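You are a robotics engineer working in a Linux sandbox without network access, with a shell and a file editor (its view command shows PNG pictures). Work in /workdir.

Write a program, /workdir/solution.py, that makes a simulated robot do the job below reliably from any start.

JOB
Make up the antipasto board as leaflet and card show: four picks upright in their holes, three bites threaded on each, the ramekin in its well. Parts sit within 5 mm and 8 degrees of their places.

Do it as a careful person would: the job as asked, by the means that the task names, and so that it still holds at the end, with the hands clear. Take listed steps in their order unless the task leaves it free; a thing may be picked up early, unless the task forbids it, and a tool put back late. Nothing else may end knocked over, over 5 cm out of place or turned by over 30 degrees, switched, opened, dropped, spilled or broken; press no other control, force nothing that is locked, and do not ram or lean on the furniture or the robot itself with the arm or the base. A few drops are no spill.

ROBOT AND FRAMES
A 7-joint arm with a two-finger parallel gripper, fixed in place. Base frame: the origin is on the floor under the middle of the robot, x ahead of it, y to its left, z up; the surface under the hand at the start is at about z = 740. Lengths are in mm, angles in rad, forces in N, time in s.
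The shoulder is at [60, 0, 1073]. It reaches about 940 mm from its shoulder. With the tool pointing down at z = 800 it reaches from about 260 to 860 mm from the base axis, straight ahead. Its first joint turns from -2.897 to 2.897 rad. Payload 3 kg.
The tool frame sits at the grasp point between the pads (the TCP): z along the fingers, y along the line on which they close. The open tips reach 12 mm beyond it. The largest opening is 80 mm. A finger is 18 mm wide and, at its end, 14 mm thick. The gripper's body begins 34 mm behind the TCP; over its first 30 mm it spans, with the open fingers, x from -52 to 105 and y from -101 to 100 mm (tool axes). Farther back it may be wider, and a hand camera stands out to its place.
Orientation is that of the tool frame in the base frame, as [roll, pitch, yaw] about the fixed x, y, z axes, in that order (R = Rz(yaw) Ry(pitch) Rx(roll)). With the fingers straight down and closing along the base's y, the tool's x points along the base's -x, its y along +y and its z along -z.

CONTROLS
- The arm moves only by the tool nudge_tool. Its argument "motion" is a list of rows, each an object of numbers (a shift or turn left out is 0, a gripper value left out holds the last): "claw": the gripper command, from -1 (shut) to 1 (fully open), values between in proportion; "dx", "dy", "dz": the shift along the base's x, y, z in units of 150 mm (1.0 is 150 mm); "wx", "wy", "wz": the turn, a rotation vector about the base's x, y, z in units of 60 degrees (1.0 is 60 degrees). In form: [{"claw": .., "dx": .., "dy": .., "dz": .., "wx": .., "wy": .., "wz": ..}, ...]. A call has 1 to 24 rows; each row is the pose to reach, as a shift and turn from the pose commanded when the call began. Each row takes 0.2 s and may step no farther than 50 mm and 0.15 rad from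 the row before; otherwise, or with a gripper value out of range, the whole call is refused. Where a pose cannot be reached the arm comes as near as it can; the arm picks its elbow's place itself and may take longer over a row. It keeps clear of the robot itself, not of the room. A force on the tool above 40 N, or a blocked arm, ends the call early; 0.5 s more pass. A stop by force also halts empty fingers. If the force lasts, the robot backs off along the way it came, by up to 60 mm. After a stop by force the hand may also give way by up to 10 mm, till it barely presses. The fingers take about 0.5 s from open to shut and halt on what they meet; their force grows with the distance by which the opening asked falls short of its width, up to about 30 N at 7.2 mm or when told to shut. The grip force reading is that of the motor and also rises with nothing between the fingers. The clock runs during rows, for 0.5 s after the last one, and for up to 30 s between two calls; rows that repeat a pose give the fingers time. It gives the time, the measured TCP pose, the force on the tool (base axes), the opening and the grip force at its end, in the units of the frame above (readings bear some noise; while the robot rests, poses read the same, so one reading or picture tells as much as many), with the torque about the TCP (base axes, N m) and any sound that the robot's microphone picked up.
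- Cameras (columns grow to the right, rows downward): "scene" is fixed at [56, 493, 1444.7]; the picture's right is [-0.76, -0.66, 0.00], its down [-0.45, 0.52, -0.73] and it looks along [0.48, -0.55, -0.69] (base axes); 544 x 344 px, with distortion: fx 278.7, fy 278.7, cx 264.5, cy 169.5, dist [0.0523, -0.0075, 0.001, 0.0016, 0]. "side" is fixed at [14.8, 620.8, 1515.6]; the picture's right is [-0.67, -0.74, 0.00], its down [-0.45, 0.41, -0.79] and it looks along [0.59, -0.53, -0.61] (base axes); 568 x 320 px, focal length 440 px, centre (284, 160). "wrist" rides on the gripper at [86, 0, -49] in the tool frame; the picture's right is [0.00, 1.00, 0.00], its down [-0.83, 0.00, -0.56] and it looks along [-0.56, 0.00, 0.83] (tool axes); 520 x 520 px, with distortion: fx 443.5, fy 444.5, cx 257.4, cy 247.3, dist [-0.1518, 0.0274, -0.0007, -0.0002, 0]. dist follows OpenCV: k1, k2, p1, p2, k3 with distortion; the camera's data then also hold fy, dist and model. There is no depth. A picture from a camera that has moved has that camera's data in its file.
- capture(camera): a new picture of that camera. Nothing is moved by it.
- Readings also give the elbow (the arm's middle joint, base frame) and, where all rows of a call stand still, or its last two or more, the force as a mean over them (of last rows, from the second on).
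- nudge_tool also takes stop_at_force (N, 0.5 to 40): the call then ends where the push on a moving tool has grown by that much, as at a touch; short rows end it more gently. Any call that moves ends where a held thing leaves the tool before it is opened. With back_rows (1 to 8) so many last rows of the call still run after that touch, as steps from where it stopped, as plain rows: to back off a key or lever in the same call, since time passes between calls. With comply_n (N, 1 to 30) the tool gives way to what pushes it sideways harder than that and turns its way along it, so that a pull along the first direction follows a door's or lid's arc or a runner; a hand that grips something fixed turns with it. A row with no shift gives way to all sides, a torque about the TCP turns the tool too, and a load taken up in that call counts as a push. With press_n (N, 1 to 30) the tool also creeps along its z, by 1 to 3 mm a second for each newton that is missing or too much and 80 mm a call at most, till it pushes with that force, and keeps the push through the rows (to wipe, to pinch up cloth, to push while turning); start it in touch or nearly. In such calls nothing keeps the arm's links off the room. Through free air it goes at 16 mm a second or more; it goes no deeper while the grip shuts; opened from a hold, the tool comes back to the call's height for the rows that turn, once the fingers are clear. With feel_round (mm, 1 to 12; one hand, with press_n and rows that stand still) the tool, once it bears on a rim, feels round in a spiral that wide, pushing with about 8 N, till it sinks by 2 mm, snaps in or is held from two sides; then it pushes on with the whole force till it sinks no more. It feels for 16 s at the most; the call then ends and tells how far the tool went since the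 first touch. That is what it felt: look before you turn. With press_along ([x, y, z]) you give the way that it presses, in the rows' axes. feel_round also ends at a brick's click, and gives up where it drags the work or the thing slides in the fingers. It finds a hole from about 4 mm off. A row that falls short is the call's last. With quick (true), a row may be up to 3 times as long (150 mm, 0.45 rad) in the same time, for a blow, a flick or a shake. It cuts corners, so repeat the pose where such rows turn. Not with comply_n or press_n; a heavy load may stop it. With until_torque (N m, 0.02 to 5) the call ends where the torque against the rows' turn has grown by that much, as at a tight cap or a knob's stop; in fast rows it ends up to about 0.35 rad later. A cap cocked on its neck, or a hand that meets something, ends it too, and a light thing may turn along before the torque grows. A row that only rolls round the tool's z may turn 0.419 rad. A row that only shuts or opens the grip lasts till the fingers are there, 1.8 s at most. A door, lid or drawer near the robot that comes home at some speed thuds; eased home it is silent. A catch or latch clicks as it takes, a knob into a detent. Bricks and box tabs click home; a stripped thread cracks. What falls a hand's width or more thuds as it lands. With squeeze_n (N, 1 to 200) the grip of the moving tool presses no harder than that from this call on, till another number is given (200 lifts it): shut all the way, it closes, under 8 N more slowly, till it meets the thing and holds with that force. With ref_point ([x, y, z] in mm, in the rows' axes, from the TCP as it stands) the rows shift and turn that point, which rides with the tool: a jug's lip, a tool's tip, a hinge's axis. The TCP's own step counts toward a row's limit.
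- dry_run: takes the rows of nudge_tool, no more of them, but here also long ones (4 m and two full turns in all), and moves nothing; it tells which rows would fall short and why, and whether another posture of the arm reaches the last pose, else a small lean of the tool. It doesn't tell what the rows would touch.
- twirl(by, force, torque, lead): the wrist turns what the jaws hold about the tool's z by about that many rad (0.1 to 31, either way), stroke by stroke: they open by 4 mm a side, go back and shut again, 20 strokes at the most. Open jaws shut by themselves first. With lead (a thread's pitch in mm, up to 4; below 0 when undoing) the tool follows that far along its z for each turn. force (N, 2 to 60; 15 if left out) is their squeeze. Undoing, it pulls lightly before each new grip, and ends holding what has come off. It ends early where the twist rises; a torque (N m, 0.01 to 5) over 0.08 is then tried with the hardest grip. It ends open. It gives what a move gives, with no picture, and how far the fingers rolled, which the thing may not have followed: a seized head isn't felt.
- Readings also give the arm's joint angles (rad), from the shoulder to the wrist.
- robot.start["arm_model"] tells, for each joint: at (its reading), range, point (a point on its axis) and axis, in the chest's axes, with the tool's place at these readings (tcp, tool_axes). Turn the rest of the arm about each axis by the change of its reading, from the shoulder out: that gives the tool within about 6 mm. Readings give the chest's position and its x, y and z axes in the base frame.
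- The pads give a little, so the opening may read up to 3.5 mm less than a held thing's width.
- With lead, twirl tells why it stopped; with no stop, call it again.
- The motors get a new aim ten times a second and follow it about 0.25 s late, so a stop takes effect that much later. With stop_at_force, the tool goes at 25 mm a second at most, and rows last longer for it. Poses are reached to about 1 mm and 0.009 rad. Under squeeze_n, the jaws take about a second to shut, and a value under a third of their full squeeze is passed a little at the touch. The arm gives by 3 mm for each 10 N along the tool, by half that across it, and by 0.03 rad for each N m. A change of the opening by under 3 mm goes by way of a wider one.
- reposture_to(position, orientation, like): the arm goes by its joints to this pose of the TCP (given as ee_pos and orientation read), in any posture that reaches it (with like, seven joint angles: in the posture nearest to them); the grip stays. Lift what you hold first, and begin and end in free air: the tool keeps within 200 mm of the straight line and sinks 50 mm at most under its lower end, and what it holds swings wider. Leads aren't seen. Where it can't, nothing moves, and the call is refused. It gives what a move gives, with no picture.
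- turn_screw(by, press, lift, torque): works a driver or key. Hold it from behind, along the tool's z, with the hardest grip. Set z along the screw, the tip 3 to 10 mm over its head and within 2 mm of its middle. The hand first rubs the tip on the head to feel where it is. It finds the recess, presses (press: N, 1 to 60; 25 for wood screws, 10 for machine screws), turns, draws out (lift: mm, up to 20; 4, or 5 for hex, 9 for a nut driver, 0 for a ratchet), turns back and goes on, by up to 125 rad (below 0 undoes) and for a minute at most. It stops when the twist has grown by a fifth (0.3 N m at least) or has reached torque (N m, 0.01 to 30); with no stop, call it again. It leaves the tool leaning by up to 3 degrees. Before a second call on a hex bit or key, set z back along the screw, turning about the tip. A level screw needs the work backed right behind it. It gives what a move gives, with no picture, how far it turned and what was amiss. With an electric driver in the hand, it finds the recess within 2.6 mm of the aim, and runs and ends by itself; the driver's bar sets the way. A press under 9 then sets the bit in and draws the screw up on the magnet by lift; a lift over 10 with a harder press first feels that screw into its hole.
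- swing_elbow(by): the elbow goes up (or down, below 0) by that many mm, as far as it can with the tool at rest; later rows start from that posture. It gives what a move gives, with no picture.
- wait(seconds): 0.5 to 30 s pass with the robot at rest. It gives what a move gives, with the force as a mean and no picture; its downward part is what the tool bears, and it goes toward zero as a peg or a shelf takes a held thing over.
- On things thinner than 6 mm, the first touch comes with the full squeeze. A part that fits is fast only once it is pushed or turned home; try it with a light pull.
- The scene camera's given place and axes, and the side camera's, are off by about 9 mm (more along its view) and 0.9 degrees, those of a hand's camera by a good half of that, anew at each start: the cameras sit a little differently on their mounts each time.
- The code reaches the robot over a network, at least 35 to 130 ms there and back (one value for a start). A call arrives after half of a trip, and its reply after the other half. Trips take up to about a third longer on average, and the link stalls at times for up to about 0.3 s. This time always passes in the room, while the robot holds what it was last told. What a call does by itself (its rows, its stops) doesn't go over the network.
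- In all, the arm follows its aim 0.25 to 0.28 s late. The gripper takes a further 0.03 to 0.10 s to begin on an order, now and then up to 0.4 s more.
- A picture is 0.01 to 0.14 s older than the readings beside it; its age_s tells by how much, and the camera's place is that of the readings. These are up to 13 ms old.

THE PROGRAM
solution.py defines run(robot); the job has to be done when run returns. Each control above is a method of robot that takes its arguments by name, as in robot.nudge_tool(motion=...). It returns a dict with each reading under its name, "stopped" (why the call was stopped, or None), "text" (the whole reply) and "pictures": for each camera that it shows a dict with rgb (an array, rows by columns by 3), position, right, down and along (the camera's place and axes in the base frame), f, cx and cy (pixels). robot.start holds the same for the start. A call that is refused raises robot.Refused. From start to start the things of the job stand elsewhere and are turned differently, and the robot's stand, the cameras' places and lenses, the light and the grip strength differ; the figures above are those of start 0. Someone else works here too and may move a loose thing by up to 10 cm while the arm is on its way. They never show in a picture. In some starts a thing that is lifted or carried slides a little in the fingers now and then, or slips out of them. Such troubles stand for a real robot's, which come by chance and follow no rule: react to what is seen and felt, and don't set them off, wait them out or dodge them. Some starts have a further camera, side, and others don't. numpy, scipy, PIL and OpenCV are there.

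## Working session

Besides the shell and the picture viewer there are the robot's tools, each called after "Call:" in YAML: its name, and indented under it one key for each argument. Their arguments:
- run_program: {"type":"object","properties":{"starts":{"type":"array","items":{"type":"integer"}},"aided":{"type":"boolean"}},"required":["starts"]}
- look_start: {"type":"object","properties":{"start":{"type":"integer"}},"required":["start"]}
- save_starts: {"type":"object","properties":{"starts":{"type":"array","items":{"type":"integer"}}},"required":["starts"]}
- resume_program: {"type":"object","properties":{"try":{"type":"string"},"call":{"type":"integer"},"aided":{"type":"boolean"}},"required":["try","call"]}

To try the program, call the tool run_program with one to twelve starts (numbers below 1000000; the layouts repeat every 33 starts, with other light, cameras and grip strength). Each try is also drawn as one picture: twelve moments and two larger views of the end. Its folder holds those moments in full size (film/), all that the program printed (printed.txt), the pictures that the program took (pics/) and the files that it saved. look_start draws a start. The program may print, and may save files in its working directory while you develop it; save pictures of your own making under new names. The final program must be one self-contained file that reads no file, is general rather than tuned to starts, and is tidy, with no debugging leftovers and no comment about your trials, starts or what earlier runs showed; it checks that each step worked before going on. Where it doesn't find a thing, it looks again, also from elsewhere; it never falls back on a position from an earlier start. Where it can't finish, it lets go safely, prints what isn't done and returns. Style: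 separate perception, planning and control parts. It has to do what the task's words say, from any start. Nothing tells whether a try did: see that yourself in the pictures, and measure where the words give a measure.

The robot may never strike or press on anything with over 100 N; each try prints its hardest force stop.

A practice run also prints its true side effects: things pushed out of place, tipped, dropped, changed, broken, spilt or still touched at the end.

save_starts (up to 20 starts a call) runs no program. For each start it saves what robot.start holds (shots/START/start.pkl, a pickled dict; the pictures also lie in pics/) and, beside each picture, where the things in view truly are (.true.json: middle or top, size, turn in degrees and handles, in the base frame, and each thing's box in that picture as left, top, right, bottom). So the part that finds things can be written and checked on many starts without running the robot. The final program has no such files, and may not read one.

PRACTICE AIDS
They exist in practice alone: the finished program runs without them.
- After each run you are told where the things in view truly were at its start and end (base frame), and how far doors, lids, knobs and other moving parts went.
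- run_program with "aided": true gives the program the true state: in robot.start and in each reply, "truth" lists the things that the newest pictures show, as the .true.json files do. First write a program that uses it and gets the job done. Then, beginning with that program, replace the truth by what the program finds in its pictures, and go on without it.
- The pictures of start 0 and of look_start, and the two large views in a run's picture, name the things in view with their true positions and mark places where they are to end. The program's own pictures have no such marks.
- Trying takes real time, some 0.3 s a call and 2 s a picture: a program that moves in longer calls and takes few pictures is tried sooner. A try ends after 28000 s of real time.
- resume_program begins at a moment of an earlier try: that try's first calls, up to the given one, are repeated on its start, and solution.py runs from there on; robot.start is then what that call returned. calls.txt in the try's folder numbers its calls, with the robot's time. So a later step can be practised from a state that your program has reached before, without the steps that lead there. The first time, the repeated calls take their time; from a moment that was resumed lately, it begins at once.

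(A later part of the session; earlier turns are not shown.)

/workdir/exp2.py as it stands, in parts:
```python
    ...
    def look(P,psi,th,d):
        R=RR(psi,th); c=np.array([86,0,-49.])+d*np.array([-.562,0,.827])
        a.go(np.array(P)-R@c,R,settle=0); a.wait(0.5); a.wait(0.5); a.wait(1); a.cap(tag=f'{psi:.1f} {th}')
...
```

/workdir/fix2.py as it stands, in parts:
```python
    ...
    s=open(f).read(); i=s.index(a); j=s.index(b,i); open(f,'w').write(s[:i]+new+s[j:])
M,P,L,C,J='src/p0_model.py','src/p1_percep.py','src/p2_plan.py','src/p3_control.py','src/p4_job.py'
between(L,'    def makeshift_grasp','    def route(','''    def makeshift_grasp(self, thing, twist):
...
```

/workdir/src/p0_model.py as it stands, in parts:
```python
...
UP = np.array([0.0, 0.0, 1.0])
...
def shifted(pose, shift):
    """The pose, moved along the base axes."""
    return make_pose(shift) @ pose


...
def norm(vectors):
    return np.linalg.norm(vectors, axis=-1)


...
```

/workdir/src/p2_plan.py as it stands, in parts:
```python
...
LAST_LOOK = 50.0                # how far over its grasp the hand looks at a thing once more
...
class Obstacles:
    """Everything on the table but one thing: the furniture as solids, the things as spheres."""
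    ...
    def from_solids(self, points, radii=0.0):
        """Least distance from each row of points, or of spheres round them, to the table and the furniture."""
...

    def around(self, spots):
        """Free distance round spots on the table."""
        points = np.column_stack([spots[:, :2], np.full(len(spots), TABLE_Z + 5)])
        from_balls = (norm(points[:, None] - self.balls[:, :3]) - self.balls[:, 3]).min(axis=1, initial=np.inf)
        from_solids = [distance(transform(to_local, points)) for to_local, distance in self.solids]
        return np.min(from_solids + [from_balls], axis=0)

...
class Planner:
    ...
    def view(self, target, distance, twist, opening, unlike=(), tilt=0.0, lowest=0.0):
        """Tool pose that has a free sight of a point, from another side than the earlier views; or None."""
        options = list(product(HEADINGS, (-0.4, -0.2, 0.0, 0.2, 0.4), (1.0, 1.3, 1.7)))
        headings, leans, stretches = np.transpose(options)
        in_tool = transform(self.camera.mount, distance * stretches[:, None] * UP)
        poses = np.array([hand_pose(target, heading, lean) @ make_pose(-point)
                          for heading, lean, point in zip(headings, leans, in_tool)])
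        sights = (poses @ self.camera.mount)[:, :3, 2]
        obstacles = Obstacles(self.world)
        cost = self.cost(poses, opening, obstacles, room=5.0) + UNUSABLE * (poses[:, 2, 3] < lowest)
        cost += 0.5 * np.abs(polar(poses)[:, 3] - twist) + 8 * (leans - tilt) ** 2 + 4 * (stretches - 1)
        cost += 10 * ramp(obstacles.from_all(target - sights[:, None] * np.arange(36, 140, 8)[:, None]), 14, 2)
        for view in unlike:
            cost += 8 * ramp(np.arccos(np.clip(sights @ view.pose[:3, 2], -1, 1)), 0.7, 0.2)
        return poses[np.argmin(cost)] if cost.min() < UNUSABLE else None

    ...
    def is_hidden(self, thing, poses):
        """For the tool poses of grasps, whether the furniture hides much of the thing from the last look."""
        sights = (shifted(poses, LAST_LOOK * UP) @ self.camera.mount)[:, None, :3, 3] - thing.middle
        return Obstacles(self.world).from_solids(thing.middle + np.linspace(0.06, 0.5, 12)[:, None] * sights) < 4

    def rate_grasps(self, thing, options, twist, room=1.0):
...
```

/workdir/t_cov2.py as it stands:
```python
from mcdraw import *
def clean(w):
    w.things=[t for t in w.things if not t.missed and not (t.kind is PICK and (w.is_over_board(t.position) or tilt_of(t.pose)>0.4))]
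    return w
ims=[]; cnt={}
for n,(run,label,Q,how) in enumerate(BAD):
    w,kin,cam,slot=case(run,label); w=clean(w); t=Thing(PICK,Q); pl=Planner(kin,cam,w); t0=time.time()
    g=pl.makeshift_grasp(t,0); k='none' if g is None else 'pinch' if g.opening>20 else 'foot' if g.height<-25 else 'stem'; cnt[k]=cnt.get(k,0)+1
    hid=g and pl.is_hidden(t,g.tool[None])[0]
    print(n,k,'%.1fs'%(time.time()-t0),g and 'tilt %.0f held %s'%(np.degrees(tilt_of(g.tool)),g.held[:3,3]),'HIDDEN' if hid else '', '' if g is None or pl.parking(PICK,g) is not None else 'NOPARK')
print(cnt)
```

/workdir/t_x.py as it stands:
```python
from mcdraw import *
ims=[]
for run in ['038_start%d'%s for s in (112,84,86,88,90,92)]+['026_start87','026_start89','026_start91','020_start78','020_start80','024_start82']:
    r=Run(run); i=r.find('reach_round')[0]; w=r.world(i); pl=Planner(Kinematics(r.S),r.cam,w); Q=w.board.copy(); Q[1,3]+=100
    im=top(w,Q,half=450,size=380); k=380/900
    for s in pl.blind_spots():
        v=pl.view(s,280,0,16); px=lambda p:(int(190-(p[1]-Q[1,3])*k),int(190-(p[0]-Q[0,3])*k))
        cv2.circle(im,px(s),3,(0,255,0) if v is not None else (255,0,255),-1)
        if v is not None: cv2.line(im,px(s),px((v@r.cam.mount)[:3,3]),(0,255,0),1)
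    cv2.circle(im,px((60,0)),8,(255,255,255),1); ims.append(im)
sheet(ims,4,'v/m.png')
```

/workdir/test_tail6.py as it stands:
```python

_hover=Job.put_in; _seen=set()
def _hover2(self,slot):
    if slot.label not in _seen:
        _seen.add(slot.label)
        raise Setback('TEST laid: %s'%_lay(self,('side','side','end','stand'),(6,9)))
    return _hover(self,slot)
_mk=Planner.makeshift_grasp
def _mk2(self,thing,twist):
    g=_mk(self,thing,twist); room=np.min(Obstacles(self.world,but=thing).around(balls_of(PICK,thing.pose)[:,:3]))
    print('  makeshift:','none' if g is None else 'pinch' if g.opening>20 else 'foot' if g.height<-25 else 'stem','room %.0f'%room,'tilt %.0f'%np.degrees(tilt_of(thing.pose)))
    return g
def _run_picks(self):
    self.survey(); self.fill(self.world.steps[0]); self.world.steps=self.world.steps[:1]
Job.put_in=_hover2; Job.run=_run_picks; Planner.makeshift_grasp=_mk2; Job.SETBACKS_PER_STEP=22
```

View /workdir/v/m.png

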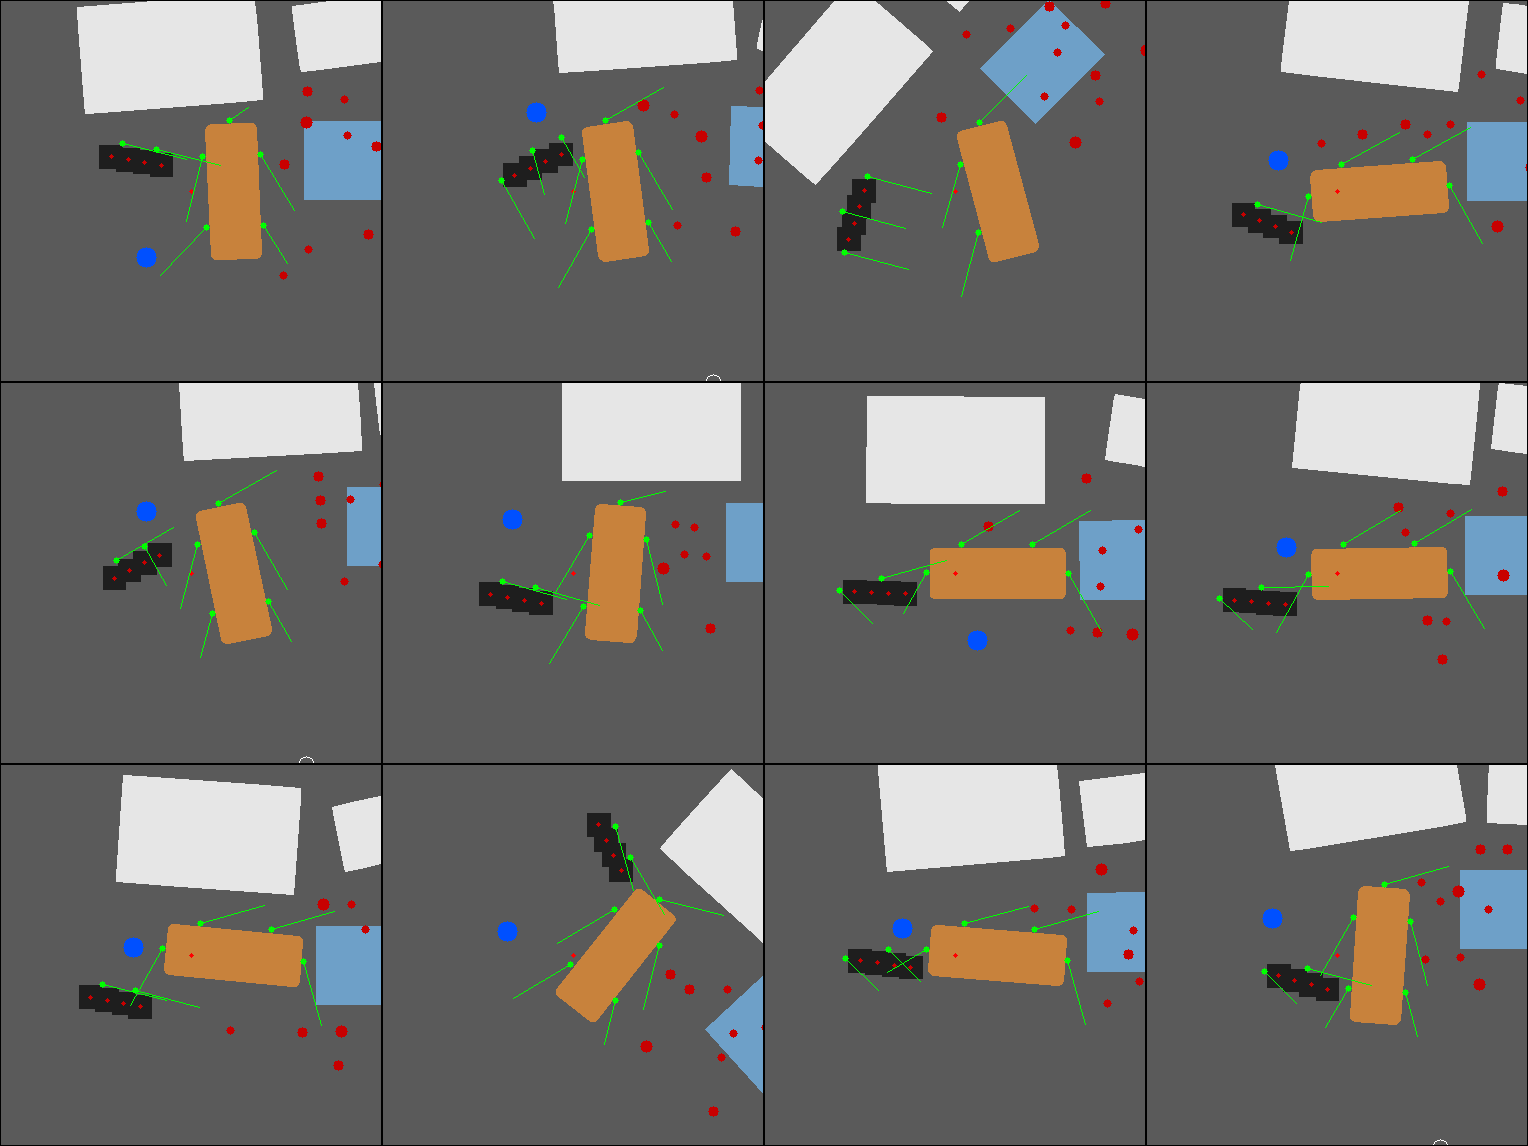

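```bash
cd /workdir && python3 - <<'EOF'
def sub(f,a,b,n=1):
    s=open(f).read(); assert s.count(a)==n,(f,a,s.count(a)); open(f,'w').write(s.replace(a,b))
M,V,P,J='src/p0_model.py','src/p1_percep.py','src/p2_plan.py','src/p4_job.py'
sub(P,'''    def around(self, spots):
''','''    def hide(self, target, sights):
        """For directions of sight, whether the furniture hides much of a small thing at a point."""
        return self.from_solids(target - sights[:, None] * np.arange(12, 70, 5)[:, None]) < 4

    def around(self, spots):
''')
sub(P,'''np.arange(36, 140, 8)[:, None]), 14, 2)
''','''np.arange(36, 140, 8)[:, None]), 14, 2)
        cost += 10 * obstacles.hide(target, sights)
''')
sub(P,'''        """For the tool poses of grasps, whether the furniture hides much of the thing from the last look."""
        sights = (shifted(poses, LAST_LOOK * UP) @ self.camera.mount)[:, None, :3, 3] - thing.middle
        return Obstacles(self.world).from_solids(thing.middle + np.linspace(0.06, 0.5, 12)[:, None] * sights) < 4
''','''        """For the tool poses of grasps, whether the thing is hidden from the last look."""
        sights = thing.middle - (shifted(poses, LAST_LOOK * UP) @ self.camera.mount)[:, :3, 3]
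        return Obstacles(self.world).hide(thing.middle, sights / norm(sights)[:, None])
''')
EOF
python3 t_x.py; python3 t_cov2.py | grep -E "HIDDEN|NOPARK|none|\{"; cat src/p*.py lay_tail.py test_tail6.py dev_tail.py > solution.py && python3 -m py_compile solution.py
```

```text
3 none 2.5s None  
10 none 2.0s None  
14 none 3.1s None  
16 none 3.3s None  
19 pinch 1.3s tilt 19 held [  5.  -46.5  12.8] HIDDEN 
21 pinch 1.2s tilt 10 held [  4.  -46.5  12.8] HIDDEN 
27 none 2.6s None  
39 none 3.0s None  
53 none 2.8s None  
55 none 3.1s None  
56 none 2.9s None  
64 pinch 1.3s tilt 10 held [  3.  -46.5  12.8] HIDDEN 
{'foot': 16, 'pinch': 38, 'none': 9, 'stem': 3}
```

View /workdir/v/m.png

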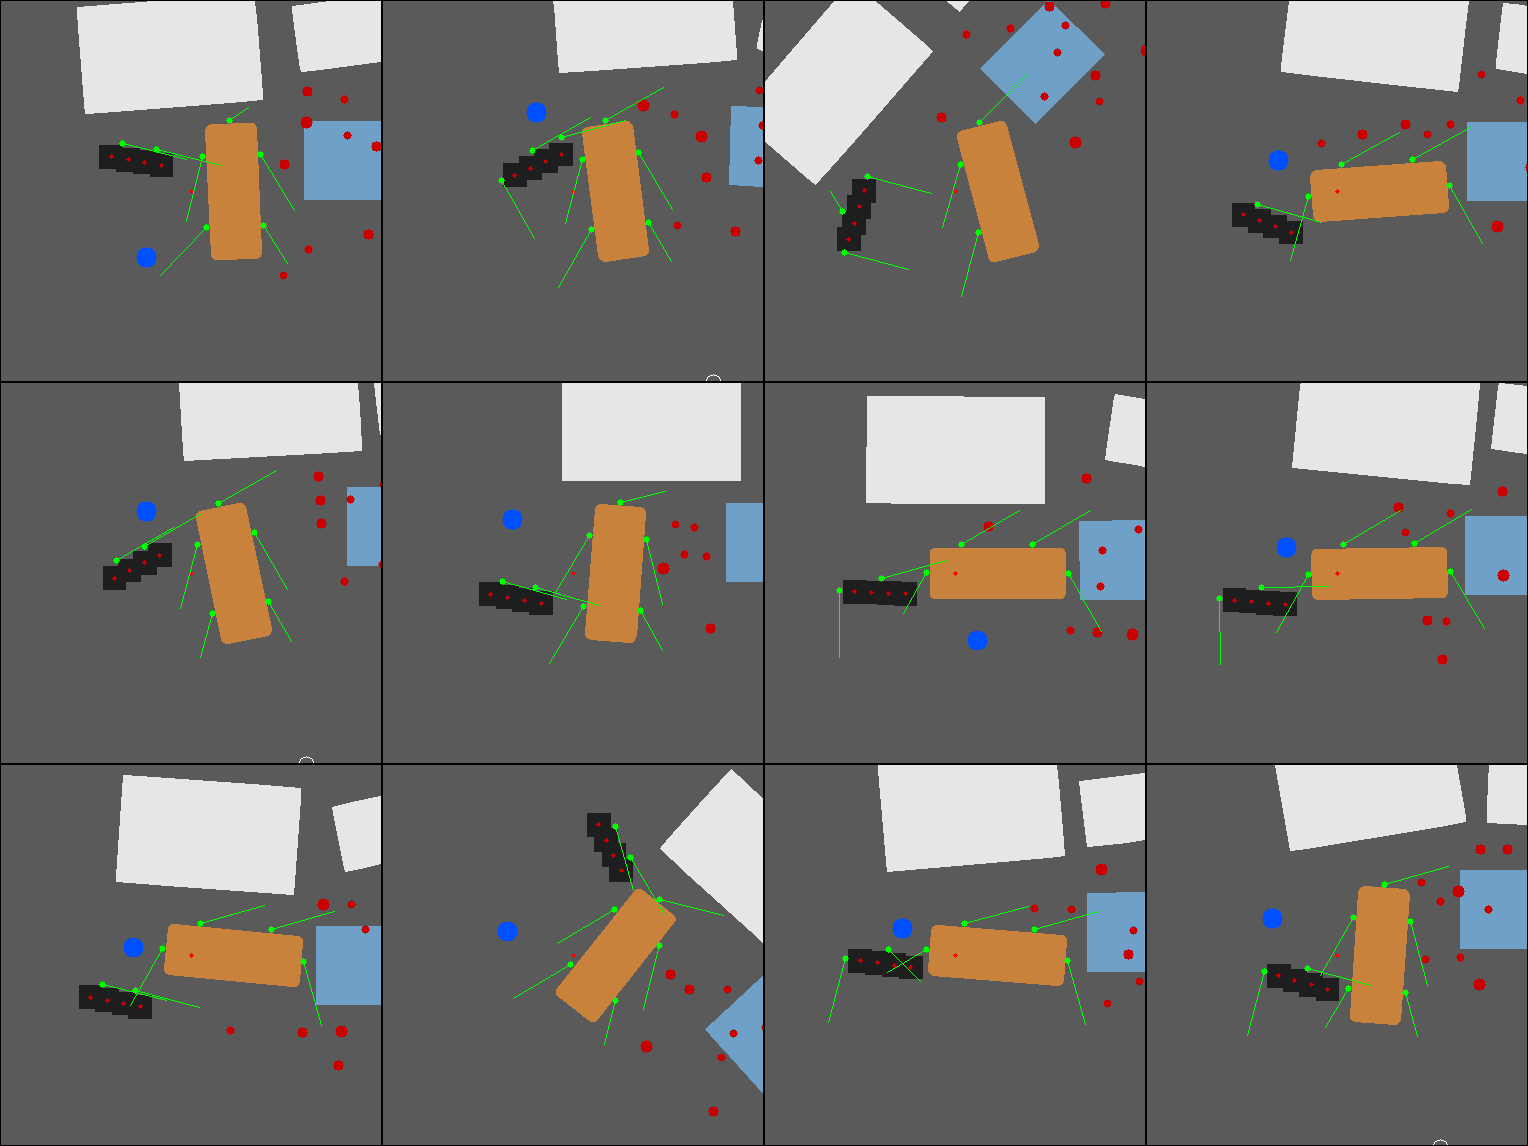

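Call:
run_program:
  starts: [112,88,87,89,91,93,94,95]
  aided: true

```text
start 112: the program ran to its end; ended at 690 s after 297 calls; force stops 0; side effects: none; picture: runs/039_start112/film.png
truly, at the start (base frame, mm): antipasto board middle [602.0, 71.0, 756.0], turned -177.0 degrees; cocktail pick middle [683.0, 360.0, 812.0], turned -99.0 degrees; cocktail pick middle [677.0, 321.0, 812.0], turned -99.0 degrees; cocktail pick middle [670.0, 281.0, 812.0], turned -99.0 degrees; cocktail pick middle [664.0, 242.0, 812.0], turned -99.0 degrees; olive ramekin middle [446.0, 276.0, 757.0], turned 95.0 degrees; mozzarella ball middle [664.0, -49.0, 752.0], turned 56.0 degrees; cherry tomato middle [707.0, -266.0, 762.0], turned -49.0 degrees; green olive middle [608.0, -300.0, 762.0], turned 52.0 degrees; salami chunk middle [652.0, -374.0, 748.0], turned -100.0 degrees; cheese cube middle [734.0, -197.0, 760.0], turned -105.0 degrees; green olive middle [817.0, -190.0, 752.0], turned -134.0 degrees; mozzarella ball middle [838.0, -103.0, 752.0], turned 60.0 degrees; cherry tomato middle [500.0, -249.0, 752.0], turned -39.0 degrees; green olive middle [465.0, -106.0, 752.0], turned 73.0 degrees; salami chunk middle [763.0, -101.0, 758.0], turned -43.0 degrees
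truly, at the end (base frame, mm): antipasto board middle [602.0, 71.0, 756.0], turned -177.0 degrees; cocktail pick middle [668.0, 74.0, 816.0], turned 111.0 degrees; cocktail pick middle [611.0, 71.0, 816.0], turned -21.0 degrees; cocktail pick middle [726.0, 77.0, 816.0], turned 160.0 degrees; cocktail pick middle [552.0, 69.0, 816.0], turned -88.0 degrees; olive ramekin middle [446.0, 276.0, 757.0], turned 95.0 degrees; mozzarella ball middle [664.0, -49.0, 752.0], turned 56.0 degrees; cherry tomato middle [707.0, -266.0, 762.0], turned -49.0 degrees; green olive middle [608.0, -300.0, 762.0], turned 52.0 degrees; salami chunk middle [652.0, -374.0, 748.0], turned -100.0 degrees; cheese cube middle [734.0, -197.0, 760.0], turned -105.0 degrees; green olive middle [817.0, -190.0, 752.0], turned -134.0 degrees; mozzarella ball middle [838.0, -103.0, 752.0], turned 60.0 degrees; cherry tomato middle [500.0, -249.0, 752.0], turned -39.0 degrees; green olive middle [465.0, -106.0, 752.0], turned 73.0 degrees; salami chunk middle [763.0, -101.0, 758.0], turned -43.0 degrees
pick 1: TEST laid: side gap 8.9 at [638.   4. 743.]
pick 2: TEST laid: end gap 7.8 at [436.  28. 743.]
  makeshift: pinch room 2 tilt 90
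pick 3: TEST laid: side gap 7.7 at [556. 137. 743.]
  makeshift: pinch room 3 tilt 90
pick 4: the pick does not lie as it was measured
  makeshift: pinch room 4 tilt 89
pick 4: TEST laid: end gap 7.9 at [432.  98. 743.]
The board is made up.

start 88: the program ran to its end; ended at 1168 s after 515 calls; force stops 0; side effects: none; picture: runs/039_start88/film.png
truly, at the start (base frame, mm): antipasto board middle [554.0, 263.0, 756.0], turned 94.0 degrees; cocktail pick middle [499.0, 585.0, 812.0], turned -110.0 degrees; cocktail pick middle [485.0, 547.0, 812.0], turned -110.0 degrees; cocktail pick middle [471.0, 510.0, 812.0], turned -110.0 degrees; cocktail pick middle [457.0, 472.0, 812.0], turned -110.0 degrees; olive ramekin middle [630.0, 504.0, 757.0], turned 170.0 degrees; mozzarella ball middle [612.0, -93.0, 762.0], turned 118.0 degrees; cherry tomato middle [689.0, 303.0, 752.0], turned -113.0 degrees; green olive middle [687.0, 150.0, 752.0], turned -96.0 degrees; salami chunk middle [470.0, -15.0, 748.0], turned -29.0 degrees; cheese cube middle [831.0, 22.0, 750.0], turned -175.0 degrees; green olive middle [710.0, 95.0, 752.0], turned 154.0 degrees; mozzarella ball middle [577.0, -150.0, 762.0], turned 89.0 degrees; cherry tomato middle [711.0, 201.0, 752.0], turned -175.0 degrees; green olive middle [566.0, -237.0, 752.0], turned 56.0 degrees; salami chunk middle [728.0, -147.0, 754.0], turned -52.0 degrees
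truly, at the end (base frame, mm): antipasto board middle [554.0, 263.0, 756.0], turned 94.0 degrees; cocktail pick middle [560.0, 196.0, 816.0], turned 85.0 degrees; cocktail pick middle [564.0, 138.0, 816.0], turned 69.0 degrees; cocktail pick middle [555.0, 254.0, 816.0], turned 113.0 degrees; cocktail pick middle [550.0, 311.0, 816.0], turned 139.0 degrees; olive ramekin middle [630.0, 504.0, 757.0], turned 170.0 degrees; mozzarella ball middle [612.0, -93.0, 762.0], turned 118.0 degrees; cherry tomato middle [689.0, 303.0, 752.0], turned -113.0 degrees; green olive middle [687.0, 150.0, 752.0], turned -96.0 degrees; salami chunk middle [470.0, -15.0, 748.0], turned -29.0 degrees; cheese cube middle [831.0, 22.0, 750.0], turned -175.0 degrees; green olive middle [710.0, 95.0, 752.0], turned 154.0 degrees; mozzarella ball middle [577.0, -150.0, 762.0], turned 89.0 degrees; cherry tomato middle [711.0, 201.0, 752.0], turned -175.0 degrees; green olive middle [566.0, -237.0, 752.0], turned 56.0 degrees; salami chunk middle [728.0, -147.0, 754.0], turned -52.0 degrees
pick 1: TEST laid: side gap 6.5 at [491. 216. 743.]
pick 2: TEST laid: stand gap 8.3 at [493. 475. 743.]
  makeshift: stem room 21 tilt 90
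pick 3: TEST laid: stand gap 6.4 at [488. 468. 743.]
  makeshift: none room 2 tilt 90
pick 3: found no grasp for the pick
  makeshift: pinch room 12 tilt 90
pick 3: the pick does not lie as it was measured
  makeshift: none room 2 tilt 90
pick 3: found no grasp for the pick
  makeshift: none room 2 tilt 90
pick 4: found no grasp for the pick
  makeshift: none room 2 tilt 90
pick 4: found no grasp for the pick
  makeshift: none room 2 tilt 90
pick 4: found no grasp for the pick
  makeshift: none room 2 tilt 90
pick 4: found no grasp for the pick
pick 4: the pick is not where it was
  makeshift: none room 2 tilt 90
pick 4: found no grasp for the pick
  makeshift: none room 2 tilt 90
pick 4: found no grasp for the pick
  makeshift: pinch room 2 tilt 90
pick 4: the pick is not where it was
pick 4: TEST laid: side gap 7.6 at [619. 307. 743.]
  makeshift: pinch room 3 tilt 90
pick 4: the pick is not where it was
The board is made up.

start 87: the program ran to its end; ended at 770 s after 323 calls; force stops 0; side effects: none; picture: runs/039_start87/film.png
truly, at the start (base frame, mm): antipasto board middle [593.0, 150.0, 756.0], turned -90.0 degrees; cocktail pick middle [550.0, 489.0, 812.0], turned -93.0 degrees; cocktail pick middle [548.0, 449.0, 812.0], turned -93.0 degrees; cocktail pick middle [546.0, 409.0, 812.0], turned -93.0 degrees; cocktail pick middle [544.0, 369.0, 812.0], turned -93.0 degrees; olive ramekin middle [434.0, 197.0, 757.0], turned -69.0 degrees; mozzarella ball middle [452.0, -86.0, 752.0], turned -75.0 degrees; cherry tomato middle [696.0, -367.0, 752.0], turned -34.0 degrees; green olive middle [787.0, -216.0, 752.0], turned -175.0 degrees; salami chunk middle [557.0, -288.0, 754.0], turned -67.0 degrees; cheese cube middle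 [646.0, -99.0, 760.0], turned 3.0 degrees; green olive middle [560.0, -94.0, 762.0], turned 47.0 degrees; mozzarella ball middle [703.0, 171.0, 752.0], turned 99.0 degrees; cherry tomato middle [816.0, -60.0, 752.0], turned -59.0 degrees; green olive middle [458.0, -23.0, 752.0], turned -151.0 degrees; salami chunk middle [448.0, -168.0, 748.0], turned 75.0 degrees
truly, at the end (base frame, mm): antipasto board middle [593.0, 150.0, 756.0], turned -90.0 degrees; cocktail pick middle [593.0, 217.0, 816.0], turned -141.0 degrees; cocktail pick middle [593.0, 159.0, 816.0], turned 113.0 degrees; cocktail pick middle [593.0, 276.0, 816.0], turned 170.0 degrees; cocktail pick middle [593.0, 101.0, 816.0], turned 153.0 degrees; olive ramekin middle [434.0, 197.0, 757.0], turned -69.0 degrees; mozzarella ball middle [452.0, -86.0, 752.0], turned -75.0 degrees; cherry tomato middle [696.0, -367.0, 752.0], turned -34.0 degrees; green olive middle [787.0, -216.0, 752.0], turned -175.0 degrees; salami chunk middle [557.0, -288.0, 754.0], turned -67.0 degrees; cheese cube middle [646.0, -99.0, 760.0], turned 3.0 degrees; green olive middle [560.0, -94.0, 762.0], turned 47.0 degrees; mozzarella ball middle [703.0, 171.0, 752.0], turned 99.0 degrees; cherry tomato middle [816.0, -60.0, 752.0], turned -59.0 degrees; green olive middle [458.0, -23.0, 752.0], turned -151.0 degrees; salami chunk middle [448.0, -168.0, 748.0], turned 75.0 degrees
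pick 1: TEST laid: end gap 8.8 at [558. -19. 743.]
pick 2: TEST laid: side gap 6.1 at [659. 241. 743.]
  makeshift: stem room 0 tilt 89
pick 3: the pick is not where it was
pick 3: TEST laid: stand gap 7.8 at [514. 394. 743.]
  makeshift: pinch room 10 tilt 90
  makeshift: pinch room 11 tilt 90
pick 4: TEST laid: end gap 7.5 at [633. -18. 743.]
  makeshift: stem room 2 tilt 89
The board is made up.

start 89: the program ran to its end; ended at 789 s after 348 calls; force stops 0; side effects: none; picture: runs/039_start89/film.png
truly, at the start (base frame, mm): antipasto board middle [632.0, 108.0, 756.0], turned -89.0 degrees; cocktail pick middle [568.0, 451.0, 812.0], turned -95.0 degrees; cocktail pick middle [565.0, 411.0, 812.0], turned -95.0 degrees; cocktail pick middle [562.0, 371.0, 812.0], turned -95.0 degrees; cocktail pick middle [559.0, 331.0, 812.0], turned -95.0 degrees; olive ramekin middle [694.0, 328.0, 757.0], turned 77.0 degrees; mozzarella ball middle [827.0, -183.0, 752.0], turned 48.0 degrees; cherry tomato middle [787.0, 63.0, 752.0], turned -56.0 degrees; green olive middle [594.0, -365.0, 752.0], turned 43.0 degrees; salami chunk middle [625.0, -186.0, 758.0], turned -37.0 degrees; cheese cube middle [588.0, -312.0, 760.0], turned -36.0 degrees; green olive middle [727.0, 48.0, 752.0], turned 55.0 degrees; mozzarella ball middle [429.0, -40.0, 752.0], turned -114.0 degrees; cherry tomato middle [519.0, -5.0, 752.0], turned 41.0 degrees; green olive middle [773.0, -61.0, 752.0], turned 65.0 degrees; salami chunk middle [661.0, -309.0, 758.0], turned 34.0 degrees
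truly, at the end (base frame, mm): antipasto board middle [632.0, 108.0, 756.0], turned -89.0 degrees; cocktail pick middle [631.0, 175.0, 816.0], turned 99.0 degrees; cocktail pick middle [632.0, 117.0, 816.0], turned -3.0 degrees; cocktail pick middle [630.0, 233.0, 816.0], turned -35.0 degrees; cocktail pick middle [632.0, 59.0, 816.0], turned 178.0 degrees; olive ramekin middle [694.0, 328.0, 757.0], turned 77.0 degrees; mozzarella ball middle [827.0, -183.0, 752.0], turned 48.0 degrees; cherry tomato middle [787.0, 63.0, 752.0], turned -56.0 degrees; green olive middle [594.0, -365.0, 752.0], turned 43.0 degrees; salami chunk middle [625.0, -186.0, 758.0], turned -37.0 degrees; cheese cube middle [588.0, -312.0, 760.0], turned -36.0 degrees; green olive middle [731.0, 46.0, 752.0], turned 60.0 degrees; mozzarella ball middle [429.0, -40.0, 752.0], turned -114.0 degrees; cherry tomato middle [519.0, -5.0, 752.0], turned 41.0 degrees; green olive middle [773.0, -61.0, 752.0], turned 65.0 degrees; salami chunk middle [661.0, -309.0, 758.0], turned 34.0 degrees
pick 1: TEST laid: end gap 7.6 at [594. -61. 743.]
pick 2: TEST laid: side gap 6.3 at [699.  41. 743.]
  makeshift: pinch room 1 tilt 90
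pick 3: the pick is not where it was
pick 3: TEST laid: side gap 6.2 at [699.  74. 743.]
  makeshift: none room 9 tilt 90
pick 3: found no grasp for the pick
  makeshift: none room -1 tilt 90
pick 3: found no grasp for the pick
  makeshift: pinch room 1 tilt 90
  makeshift: pinch room 13 tilt 90
pick 4: TEST laid: stand gap 7.6 at [598. 422. 743.]
  makeshift: pinch room 2 tilt 90
The board is made up.

start 91: the program ran to its end; ended at 652 s after 304 calls; force stops 0; side effects: none; picture: runs/039_start91/film.png
truly, at the start (base frame, mm): antipasto board middle [698.0, 150.0, 756.0], turned 85.0 degrees; cocktail pick middle [599.0, 489.0, 812.0], turned -101.0 degrees; cocktail pick middle [591.0, 450.0, 812.0], turned -101.0 degrees; cocktail pick middle [584.0, 411.0, 812.0], turned -101.0 degrees; cocktail pick middle [576.0, 371.0, 812.0], turned -101.0 degrees; olive ramekin middle [717.0, 388.0, 757.0], turned -66.0 degrees; mozzarella ball middle [438.0, -97.0, 752.0], turned 92.0 degrees; cherry tomato middle [632.0, -358.0, 752.0], turned -140.0 degrees; green olive middle [724.0, -321.0, 752.0], turned -165.0 degrees; salami chunk middle [518.0, -105.0, 748.0], turned -153.0 degrees; cheese cube middle [662.0, -277.0, 760.0], turned 29.0 degrees; green olive middle [818.0, -128.0, 752.0], turned -175.0 degrees; mozzarella ball middle [515.0, -13.0, 752.0], turned 166.0 degrees; cherry tomato middle [849.0, -290.0, 752.0], turned -118.0 degrees; green olive middle [757.0, -161.0, 762.0], turned 88.0 degrees; salami chunk middle [817.0, -62.0, 748.0], turned 56.0 degrees
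truly, at the end (base frame, mm): antipasto board middle [698.0, 150.0, 756.0], turned 85.0 degrees; cocktail pick middle [692.0, 84.0, 816.0], turned 80.0 degrees; cocktail pick middle [697.0, 142.0, 816.0], turned 106.0 degrees; cocktail pick middle [687.0, 25.0, 816.0], turned 45.0 degrees; cocktail pick middle [703.0, 199.0, 816.0], turned -12.0 degrees; olive ramekin middle [717.0, 388.0, 757.0], turned -66.0 degrees; mozzarella ball middle [438.0, -97.0, 752.0], turned 92.0 degrees; cherry tomato middle [632.0, -358.0, 752.0], turned -140.0 degrees; green olive middle [724.0, -321.0, 752.0], turned -165.0 degrees; salami chunk middle [518.0, -105.0, 748.0], turned -153.0 degrees; cheese cube middle [662.0, -277.0, 760.0], turned 29.0 degrees; green olive middle [818.0, -128.0, 752.0], turned -175.0 degrees; mozzarella ball middle [515.0, -13.0, 752.0], turned 166.0 degrees; cherry tomato middle [849.0, -290.0, 752.0], turned -118.0 degrees; green olive middle [757.0, -161.0, 762.0], turned 88.0 degrees; salami chunk middle [817.0, -62.0, 748.0], turned 56.0 degrees
pick 1: TEST laid: side gap 8.1 at [769. 181. 743.]
pick 2: TEST laid: side gap 7.6 at [638. 240. 743.]
pick 3: the pick is not where it was
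  makeshift: pinch room 12 tilt 90
pick 3: the arm was stopped on its way (stopped in row 9: the held thing left the tool; the commanded pose is now the measured one)
  makeshift: pinch room 5 tilt 90
pick 4: TEST laid: stand gap 8.2 at [561. 466. 743.]
  makeshift: pinch room 7 tilt 90
The board is made up.

start 93: the program ran to its end; ended at 992 s after 388 calls; force stops 0; side effects: none; picture: runs/039_start93/film.png
truly, at the start (base frame, mm): antipasto board middle [382.0, 367.0, 756.0], turned 97.0 degrees; cocktail pick middle [232.0, 741.0, 812.0], turned -21.0 degrees; cocktail pick middle [270.0, 727.0, 812.0], turned -21.0 degrees; cocktail pick middle [307.0, 713.0, 812.0], turned -21.0 degrees; cocktail pick middle [344.0, 699.0, 812.0], turned -21.0 degrees; olive ramekin middle [175.0, 586.0, 757.0], turned 131.0 degrees; mozzarella ball middle [610.0, 396.0, 752.0], turned -29.0 degrees; cherry tomato middle [622.0, 217.0, 762.0], turned 133.0 degrees; green olive middle [627.0, 87.0, 752.0], turned 36.0 degrees; salami chunk middle [870.0, 138.0, 748.0], turned -122.0 degrees; cheese cube middle [786.0, 126.0, 750.0], turned -143.0 degrees; green olive middle [801.0, 357.0, 752.0], turned -37.0 degrees; mozzarella ball middle [472.0, 543.0, 752.0], turned -69.0 degrees; cherry tomato middle [586.0, 112.0, 752.0], turned -85.0 degrees; green olive middle [853.0, 309.0, 752.0], turned 162.0 degrees; salami chunk middle [677.0, 52.0, 748.0], turned -128.0 degrees
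truly, at the end (base frame, mm): antipasto board middle [382.0, 367.0, 756.0], turned 97.0 degrees; cocktail pick middle [446.0, 406.0, 744.0], turned -178.0 degrees; cocktail pick middle [454.0, 369.0, 745.0], turned 2.0 degrees; cocktail pick middle [390.0, 301.0, 816.0], turned 178.0 degrees; cocktail pick middle [398.0, 243.0, 816.0], turned -123.0 degrees; olive ramekin middle [175.0, 586.0, 757.0], turned 131.0 degrees; mozzarella ball middle [610.0, 396.0, 752.0], turned -29.0 degrees; cherry tomato middle [622.0, 217.0, 762.0], turned 133.0 degrees; green olive middle [627.0, 87.0, 752.0], turned 36.0 degrees; salami chunk middle [870.0, 138.0, 748.0], turned -122.0 degrees; cheese cube middle [786.0, 126.0, 750.0], turned -143.0 degrees; green olive middle [801.0, 357.0, 752.0], turned -37.0 degrees; mozzarella ball middle [472.0, 543.0, 752.0], turned -69.0 degrees; cherry tomato middle [586.0, 112.0, 752.0], turned -85.0 degrees; green olive middle [853.0, 309.0, 752.0], turned 162.0 degrees; salami chunk middle [677.0, 52.0, 748.0], turned -128.0 degrees
pick 1: TEST laid: side gap 7.3 at [437. 472. 743.]
pick 2: TEST laid: side gap 7.2 at [458. 302. 743.]
pick 3: the pick is not where it was
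  makeshift: none room -2 tilt 89
pick 3: found no grasp for the pick
  makeshift: none room -2 tilt 88
pick 3: found no grasp for the pick
  makeshift: none room -2 tilt 90
pick 3: found no grasp for the pick
  makeshift: none room -1 tilt 88
pick 3: found no grasp for the pick
  makeshift: none room -2 tilt 90
pick 3: found no grasp for the pick
  makeshift: none room -1 tilt 88
pick 3: found no grasp for the pick
  makeshift: none room -2 tilt 90
pick 3: found no grasp for the pick
  makeshift: none room -1 tilt 88
pick 3: found no grasp for the pick
  makeshift: none room -1 tilt 88
pick 3: found no grasp for the pick
  makeshift: none room -2 tilt 90
pick 3: found no grasp for the pick
  makeshift: none room -2 tilt 88
pick 3: found no grasp for the pick
  makeshift: none room -2 tilt 90
pick 3: found no grasp for the pick
  makeshift: none room -2 tilt 88
pick 3: found no grasp for the pick
  makeshift: none room -1 tilt 90
pick 3: found no grasp for the pick
  makeshift: none room -2 tilt 88
pick 3: found no grasp for the pick
  makeshift: none room -1 tilt 88
pick 3: found no grasp for the pick
  makeshift: none room -1 tilt 88
pick 3: found no grasp for the pick
  makeshift: none room -2 tilt 90
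pick 3: found no grasp for the pick
  makeshift: none room -1 tilt 88
pick 3: found no grasp for the pick
  makeshift: none room -1 tilt 88
pick 3: found no grasp for the pick
  makeshift: none room -2 tilt 88
pick 3: found no grasp for the pick
Giving up: too many setbacks in one step
Not done: pick 3, pick 4, mozzarella on pick 1, salami on pick 2, mozzarella on pick 3, salami on pick 4, tomato on pick 1, cheese on pick 2, tomato on pick 3, cheese on pick 4, olive on pick 1, olive on pick 2, olive on pick 3, olive on pick 4, ramekin in its well

start 94: the program ran to its end; ended at 943 s after 447 calls; force stops 0; side effects: none; picture: runs/039_start94/film.png
truly, at the start (base frame, mm): antipasto board middle [548.0, 101.0, 756.0], turned 38.0 degrees; cocktail pick middle [638.0, 426.0, 812.0], turned -115.0 degrees; cocktail pick middle [621.0, 390.0, 812.0], turned -115.0 degrees; cocktail pick middle [604.0, 354.0, 812.0], turned -115.0 degrees; cocktail pick middle [587.0, 317.0, 812.0], turned -115.0 degrees; olive ramekin middle [680.0, 512.0, 757.0], turned -104.0 degrees; mozzarella ball middle [656.0, -155.0, 762.0], turned -155.0 degrees; cherry tomato middle [713.0, -176.0, 762.0], turned 119.0 degrees; green olive middle [770.0, -264.0, 752.0], turned -124.0 degrees; salami chunk middle [425.0, -99.0, 748.0], turned -172.0 degrees; cheese cube middle [508.0, -121.0, 750.0], turned -180.0 degrees; green olive middle [644.0, -214.0, 762.0], turned 102.0 degrees; mozzarella ball middle [860.0, -92.0, 752.0], turned 50.0 degrees; cherry tomato middle [607.0, -297.0, 762.0], turned 36.0 degrees; green olive middle [538.0, -313.0, 762.0], turned 146.0 degrees; salami chunk middle [683.0, -301.0, 758.0], turned 69.0 degrees
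truly, at the end (base frame, mm): antipasto board middle [548.0, 101.0, 756.0], turned 38.0 degrees; cocktail pick middle [495.0, 59.0, 816.0], turned 120.0 degrees; cocktail pick middle [541.0, 95.0, 816.0], turned -78.0 degrees; cocktail pick middle [450.0, 23.0, 816.0], turned 168.0 degrees; cocktail pick middle [587.0, 131.0, 816.0], turned 178.0 degrees; olive ramekin middle [680.0, 512.0, 757.0], turned -104.0 degrees; mozzarella ball middle [656.0, -155.0, 762.0], turned -155.0 degrees; cherry tomato middle [713.0, -176.0, 762.0], turned 119.0 degrees; green olive middle [770.0, -264.0, 752.0], turned -124.0 degrees; salami chunk middle [425.0, -99.0, 748.0], turned -172.0 degrees; cheese cube middle [508.0, -121.0, 750.0], turned -180.0 degrees; green olive middle [644.0, -214.0, 762.0], turned 102.0 degrees; mozzarella ball middle [860.0, -92.0, 752.0], turned 50.0 degrees; cherry tomato middle [607.0, -297.0, 762.0], turned 36.0 degrees; green olive middle [538.0, -313.0, 762.0], turned 146.0 degrees; salami chunk middle [683.0, -301.0, 758.0], turned 69.0 degrees
pick 1: TEST laid: side gap 6.3 at [390.  60. 743.]
pick 2: TEST laid: stand gap 6.2 at [661. 405. 743.]
pick 3: TEST laid: end gap 7.7 at [653. 238. 743.]
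pick 3: the pick is not where it was
  makeshift: pinch room 22 tilt 90
  makeshift: pinch room 7 tilt 90
pick 4: TEST laid: side gap 6.8 at [692. 129. 743.]
  makeshift: stem room 35 tilt 90
pick 4: the fingers shut to 0.0 mm, which is not a pick
  makeshift: stem room 30 tilt 90
pick 4: the fingers shut to 0.0 mm, which is not a pick
  makeshift: pinch room 1 tilt 90
pick 4: the pick would not go in
The board is made up.

start 95: the program ran to its end; ended at 1462 s after 679 calls; force stops 0; side effects: none; picture: runs/039_start95/film.png
truly, at the start (base frame, mm): antipasto board middle [559.0, 268.0, 756.0], turned 167.0 degrees; cocktail pick middle [582.0, 541.0, 812.0], turned -116.0 degrees; cocktail pick middle [565.0, 505.0, 812.0], turned -116.0 degrees; cocktail pick middle [547.0, 469.0, 812.0], turned -116.0 degrees; cocktail pick middle [530.0, 433.0, 812.0], turned -116.0 degrees; olive ramekin middle [753.0, 498.0, 757.0], turned 67.0 degrees; mozzarella ball middle [631.0, 58.0, 752.0], turned 8.0 degrees; cherry tomato middle [417.0, -36.0, 752.0], turned -51.0 degrees; green olive middle [603.0, 124.0, 752.0], turned 163.0 degrees; salami chunk middle [433.0, 64.0, 748.0], turned 137.0 degrees; cheese cube middle [680.0, -319.0, 750.0], turned 86.0 degrees; green olive middle [749.0, -71.0, 752.0], turned -129.0 degrees; mozzarella ball middle [393.0, -201.0, 752.0], turned -94.0 degrees; cherry tomato middle [488.0, -216.0, 752.0], turned -91.0 degrees; green olive middle [586.0, -269.0, 752.0], turned -139.0 degrees; salami chunk middle [763.0, -141.0, 748.0], turned 61.0 degrees
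truly, at the end (base frame, mm): antipasto board middle [559.0, 268.0, 756.0], turned 167.0 degrees; cocktail pick middle [511.0, 279.0, 816.0], turned 174.0 degrees; cocktail pick middle [681.0, 239.0, 816.0], turned 172.0 degrees; cocktail pick middle [624.0, 253.0, 816.0], turned -78.0 degrees; cocktail pick middle [567.0, 266.0, 816.0], turned -139.0 degrees; olive ramekin middle [753.0, 498.0, 757.0], turned 67.0 degrees; mozzarella ball middle [631.0, 58.0, 752.0], turned 8.0 degrees; cherry tomato middle [417.0, -36.0, 752.0], turned -51.0 degrees; green olive middle [603.0, 124.0, 752.0], turned 163.0 degrees; salami chunk middle [433.0, 64.0, 748.0], turned 137.0 degrees; cheese cube middle [680.0, -319.0, 750.0], turned 86.0 degrees; green olive middle [749.0, -71.0, 752.0], turned -129.0 degrees; mozzarella ball middle [393.0, -201.0, 752.0], turned -94.0 degrees; cherry tomato middle [488.0, -216.0, 752.0], turned -91.0 degrees; green olive middle [586.0, -269.0, 752.0], turned -139.0 degrees; salami chunk middle [763.0, -141.0, 748.0], turned 61.0 degrees
pick 1: TEST laid: side gap 6.6 at [583. 194. 743.]
pick 2: TEST laid: stand gap 7.9 at [613. 531. 743.]
  makeshift: stem room 27 tilt 90
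pick 3: the pick is not where it was
  makeshift: stem room 24 tilt 90
pick 3: TEST laid: side gap 6.9 at [579. 332. 743.]
  makeshift: pinch room 5 tilt 90
pick 3: the arm was stopped on its way (stopped in row 16: the held thing left the tool; the commanded pose is now the measured one)
pick 3: it did not end in its place
pick 3: the pick does not lie as it was measured
pick 3: the pick does not lie as it was measured
  makeshift: pinch room 6 tilt 89
pick 4: the pick does not lie as it was measured
pick 4: TEST laid: end gap 6.5 at [406. 347. 743.]
pick 4: the pick is not where it was
  makeshift: stem room 3 tilt 90
pick 4: the fingers shut to 0.0 mm, which is not a pick
  makeshift: stem room 17 tilt 90
pick 4: the fingers shut to 0.4 mm, which is not a pick
pick 4: it did not end in its place
pick 4: the pick would not go in
The board is made up.
```

```bash
cd /workdir && ls && cat build.sh && wc -l src/*.py && ls v | head -50
```

```text
__pycache__
build.sh
cal14_cam.npy
cal14_ee.npy
camtools.py
card.py
col.py
dev.py
dev_tail.py
exp1.py
exp2.py
exp3.py
exp4.py
exp5.py
exp6.py
fix2.py
held.py
kin_test.py
lay_tail.py
lib0.py
mc.py
mcdraw.py
mine.py
mine2.py
mine3.py
mont.py
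mos.py
o0.txt
o1.txt
pics
runs
sh.py
sh2.py
shots
solution.py
src
src_019
src_025
src_027
src_034
src_bak_2207
stacks.py
start0
t1.py
t10.py
t11.py
t12.py
t13.py
t14.py
t15.py
t16.py
t17.py
t18.py
t19.py
t2.py
t20.py
t21.py
t22.py
t23.py
t24.py
t25.py
t26.py
t3.py
t4.py
t5.py
t6.py
t65.py
t65b.py
t7.py
t8.py
t9.py
t_b.py
t_cov.py
t_cov2.py
t_g.py
t_k.py
t_l.py
t_lean.py
t_lying.py
t_meas.py
t_p.py
t_p2.py
t_pick.py
t_pick2.py
t_share.py
t_share2.py
t_tilt.py
t_tilt2.py
t_v.py
t_x.py
test_tail.py
test_tail2.py
test_tail3.py
test_tail4.py
test_tail5.py
test_tail6.py
tidy1.py
tilt_cases0.pkl
tilt_cases1.pkl
tr.sh
trace.txt
v
vw.py
#!/bin/bash
cd /workdir; cat src/p*.py > solution.py; [ "$1" = dev ] && cat dev_tail.py >> solution.py; python3 -m py_compile solution.py && wc -l solution.py
  280 src/p0_model.py
  677 src/p1_percep.py
  474 src/p2_plan.py
  125 src/p3_control.py
  466 src/p4_job.py
 2022 total
a.png
e1.png
e2.png
e3.png
final_a.py
fpfn.pkl
ims.pkl
m.png
m0.png
m108.png
m2.png
m96.png
mc0.pkl
mc0.txt
mc1.pkl
mc1.txt
scene_0.png
scene_1.png
scene_2.png
side_0.png
side_1.png
side_2.png
side_3.png
side_4.png
side_5.png
side_6.png
st.png
t91.txt
t96.txt
t97.txt
```

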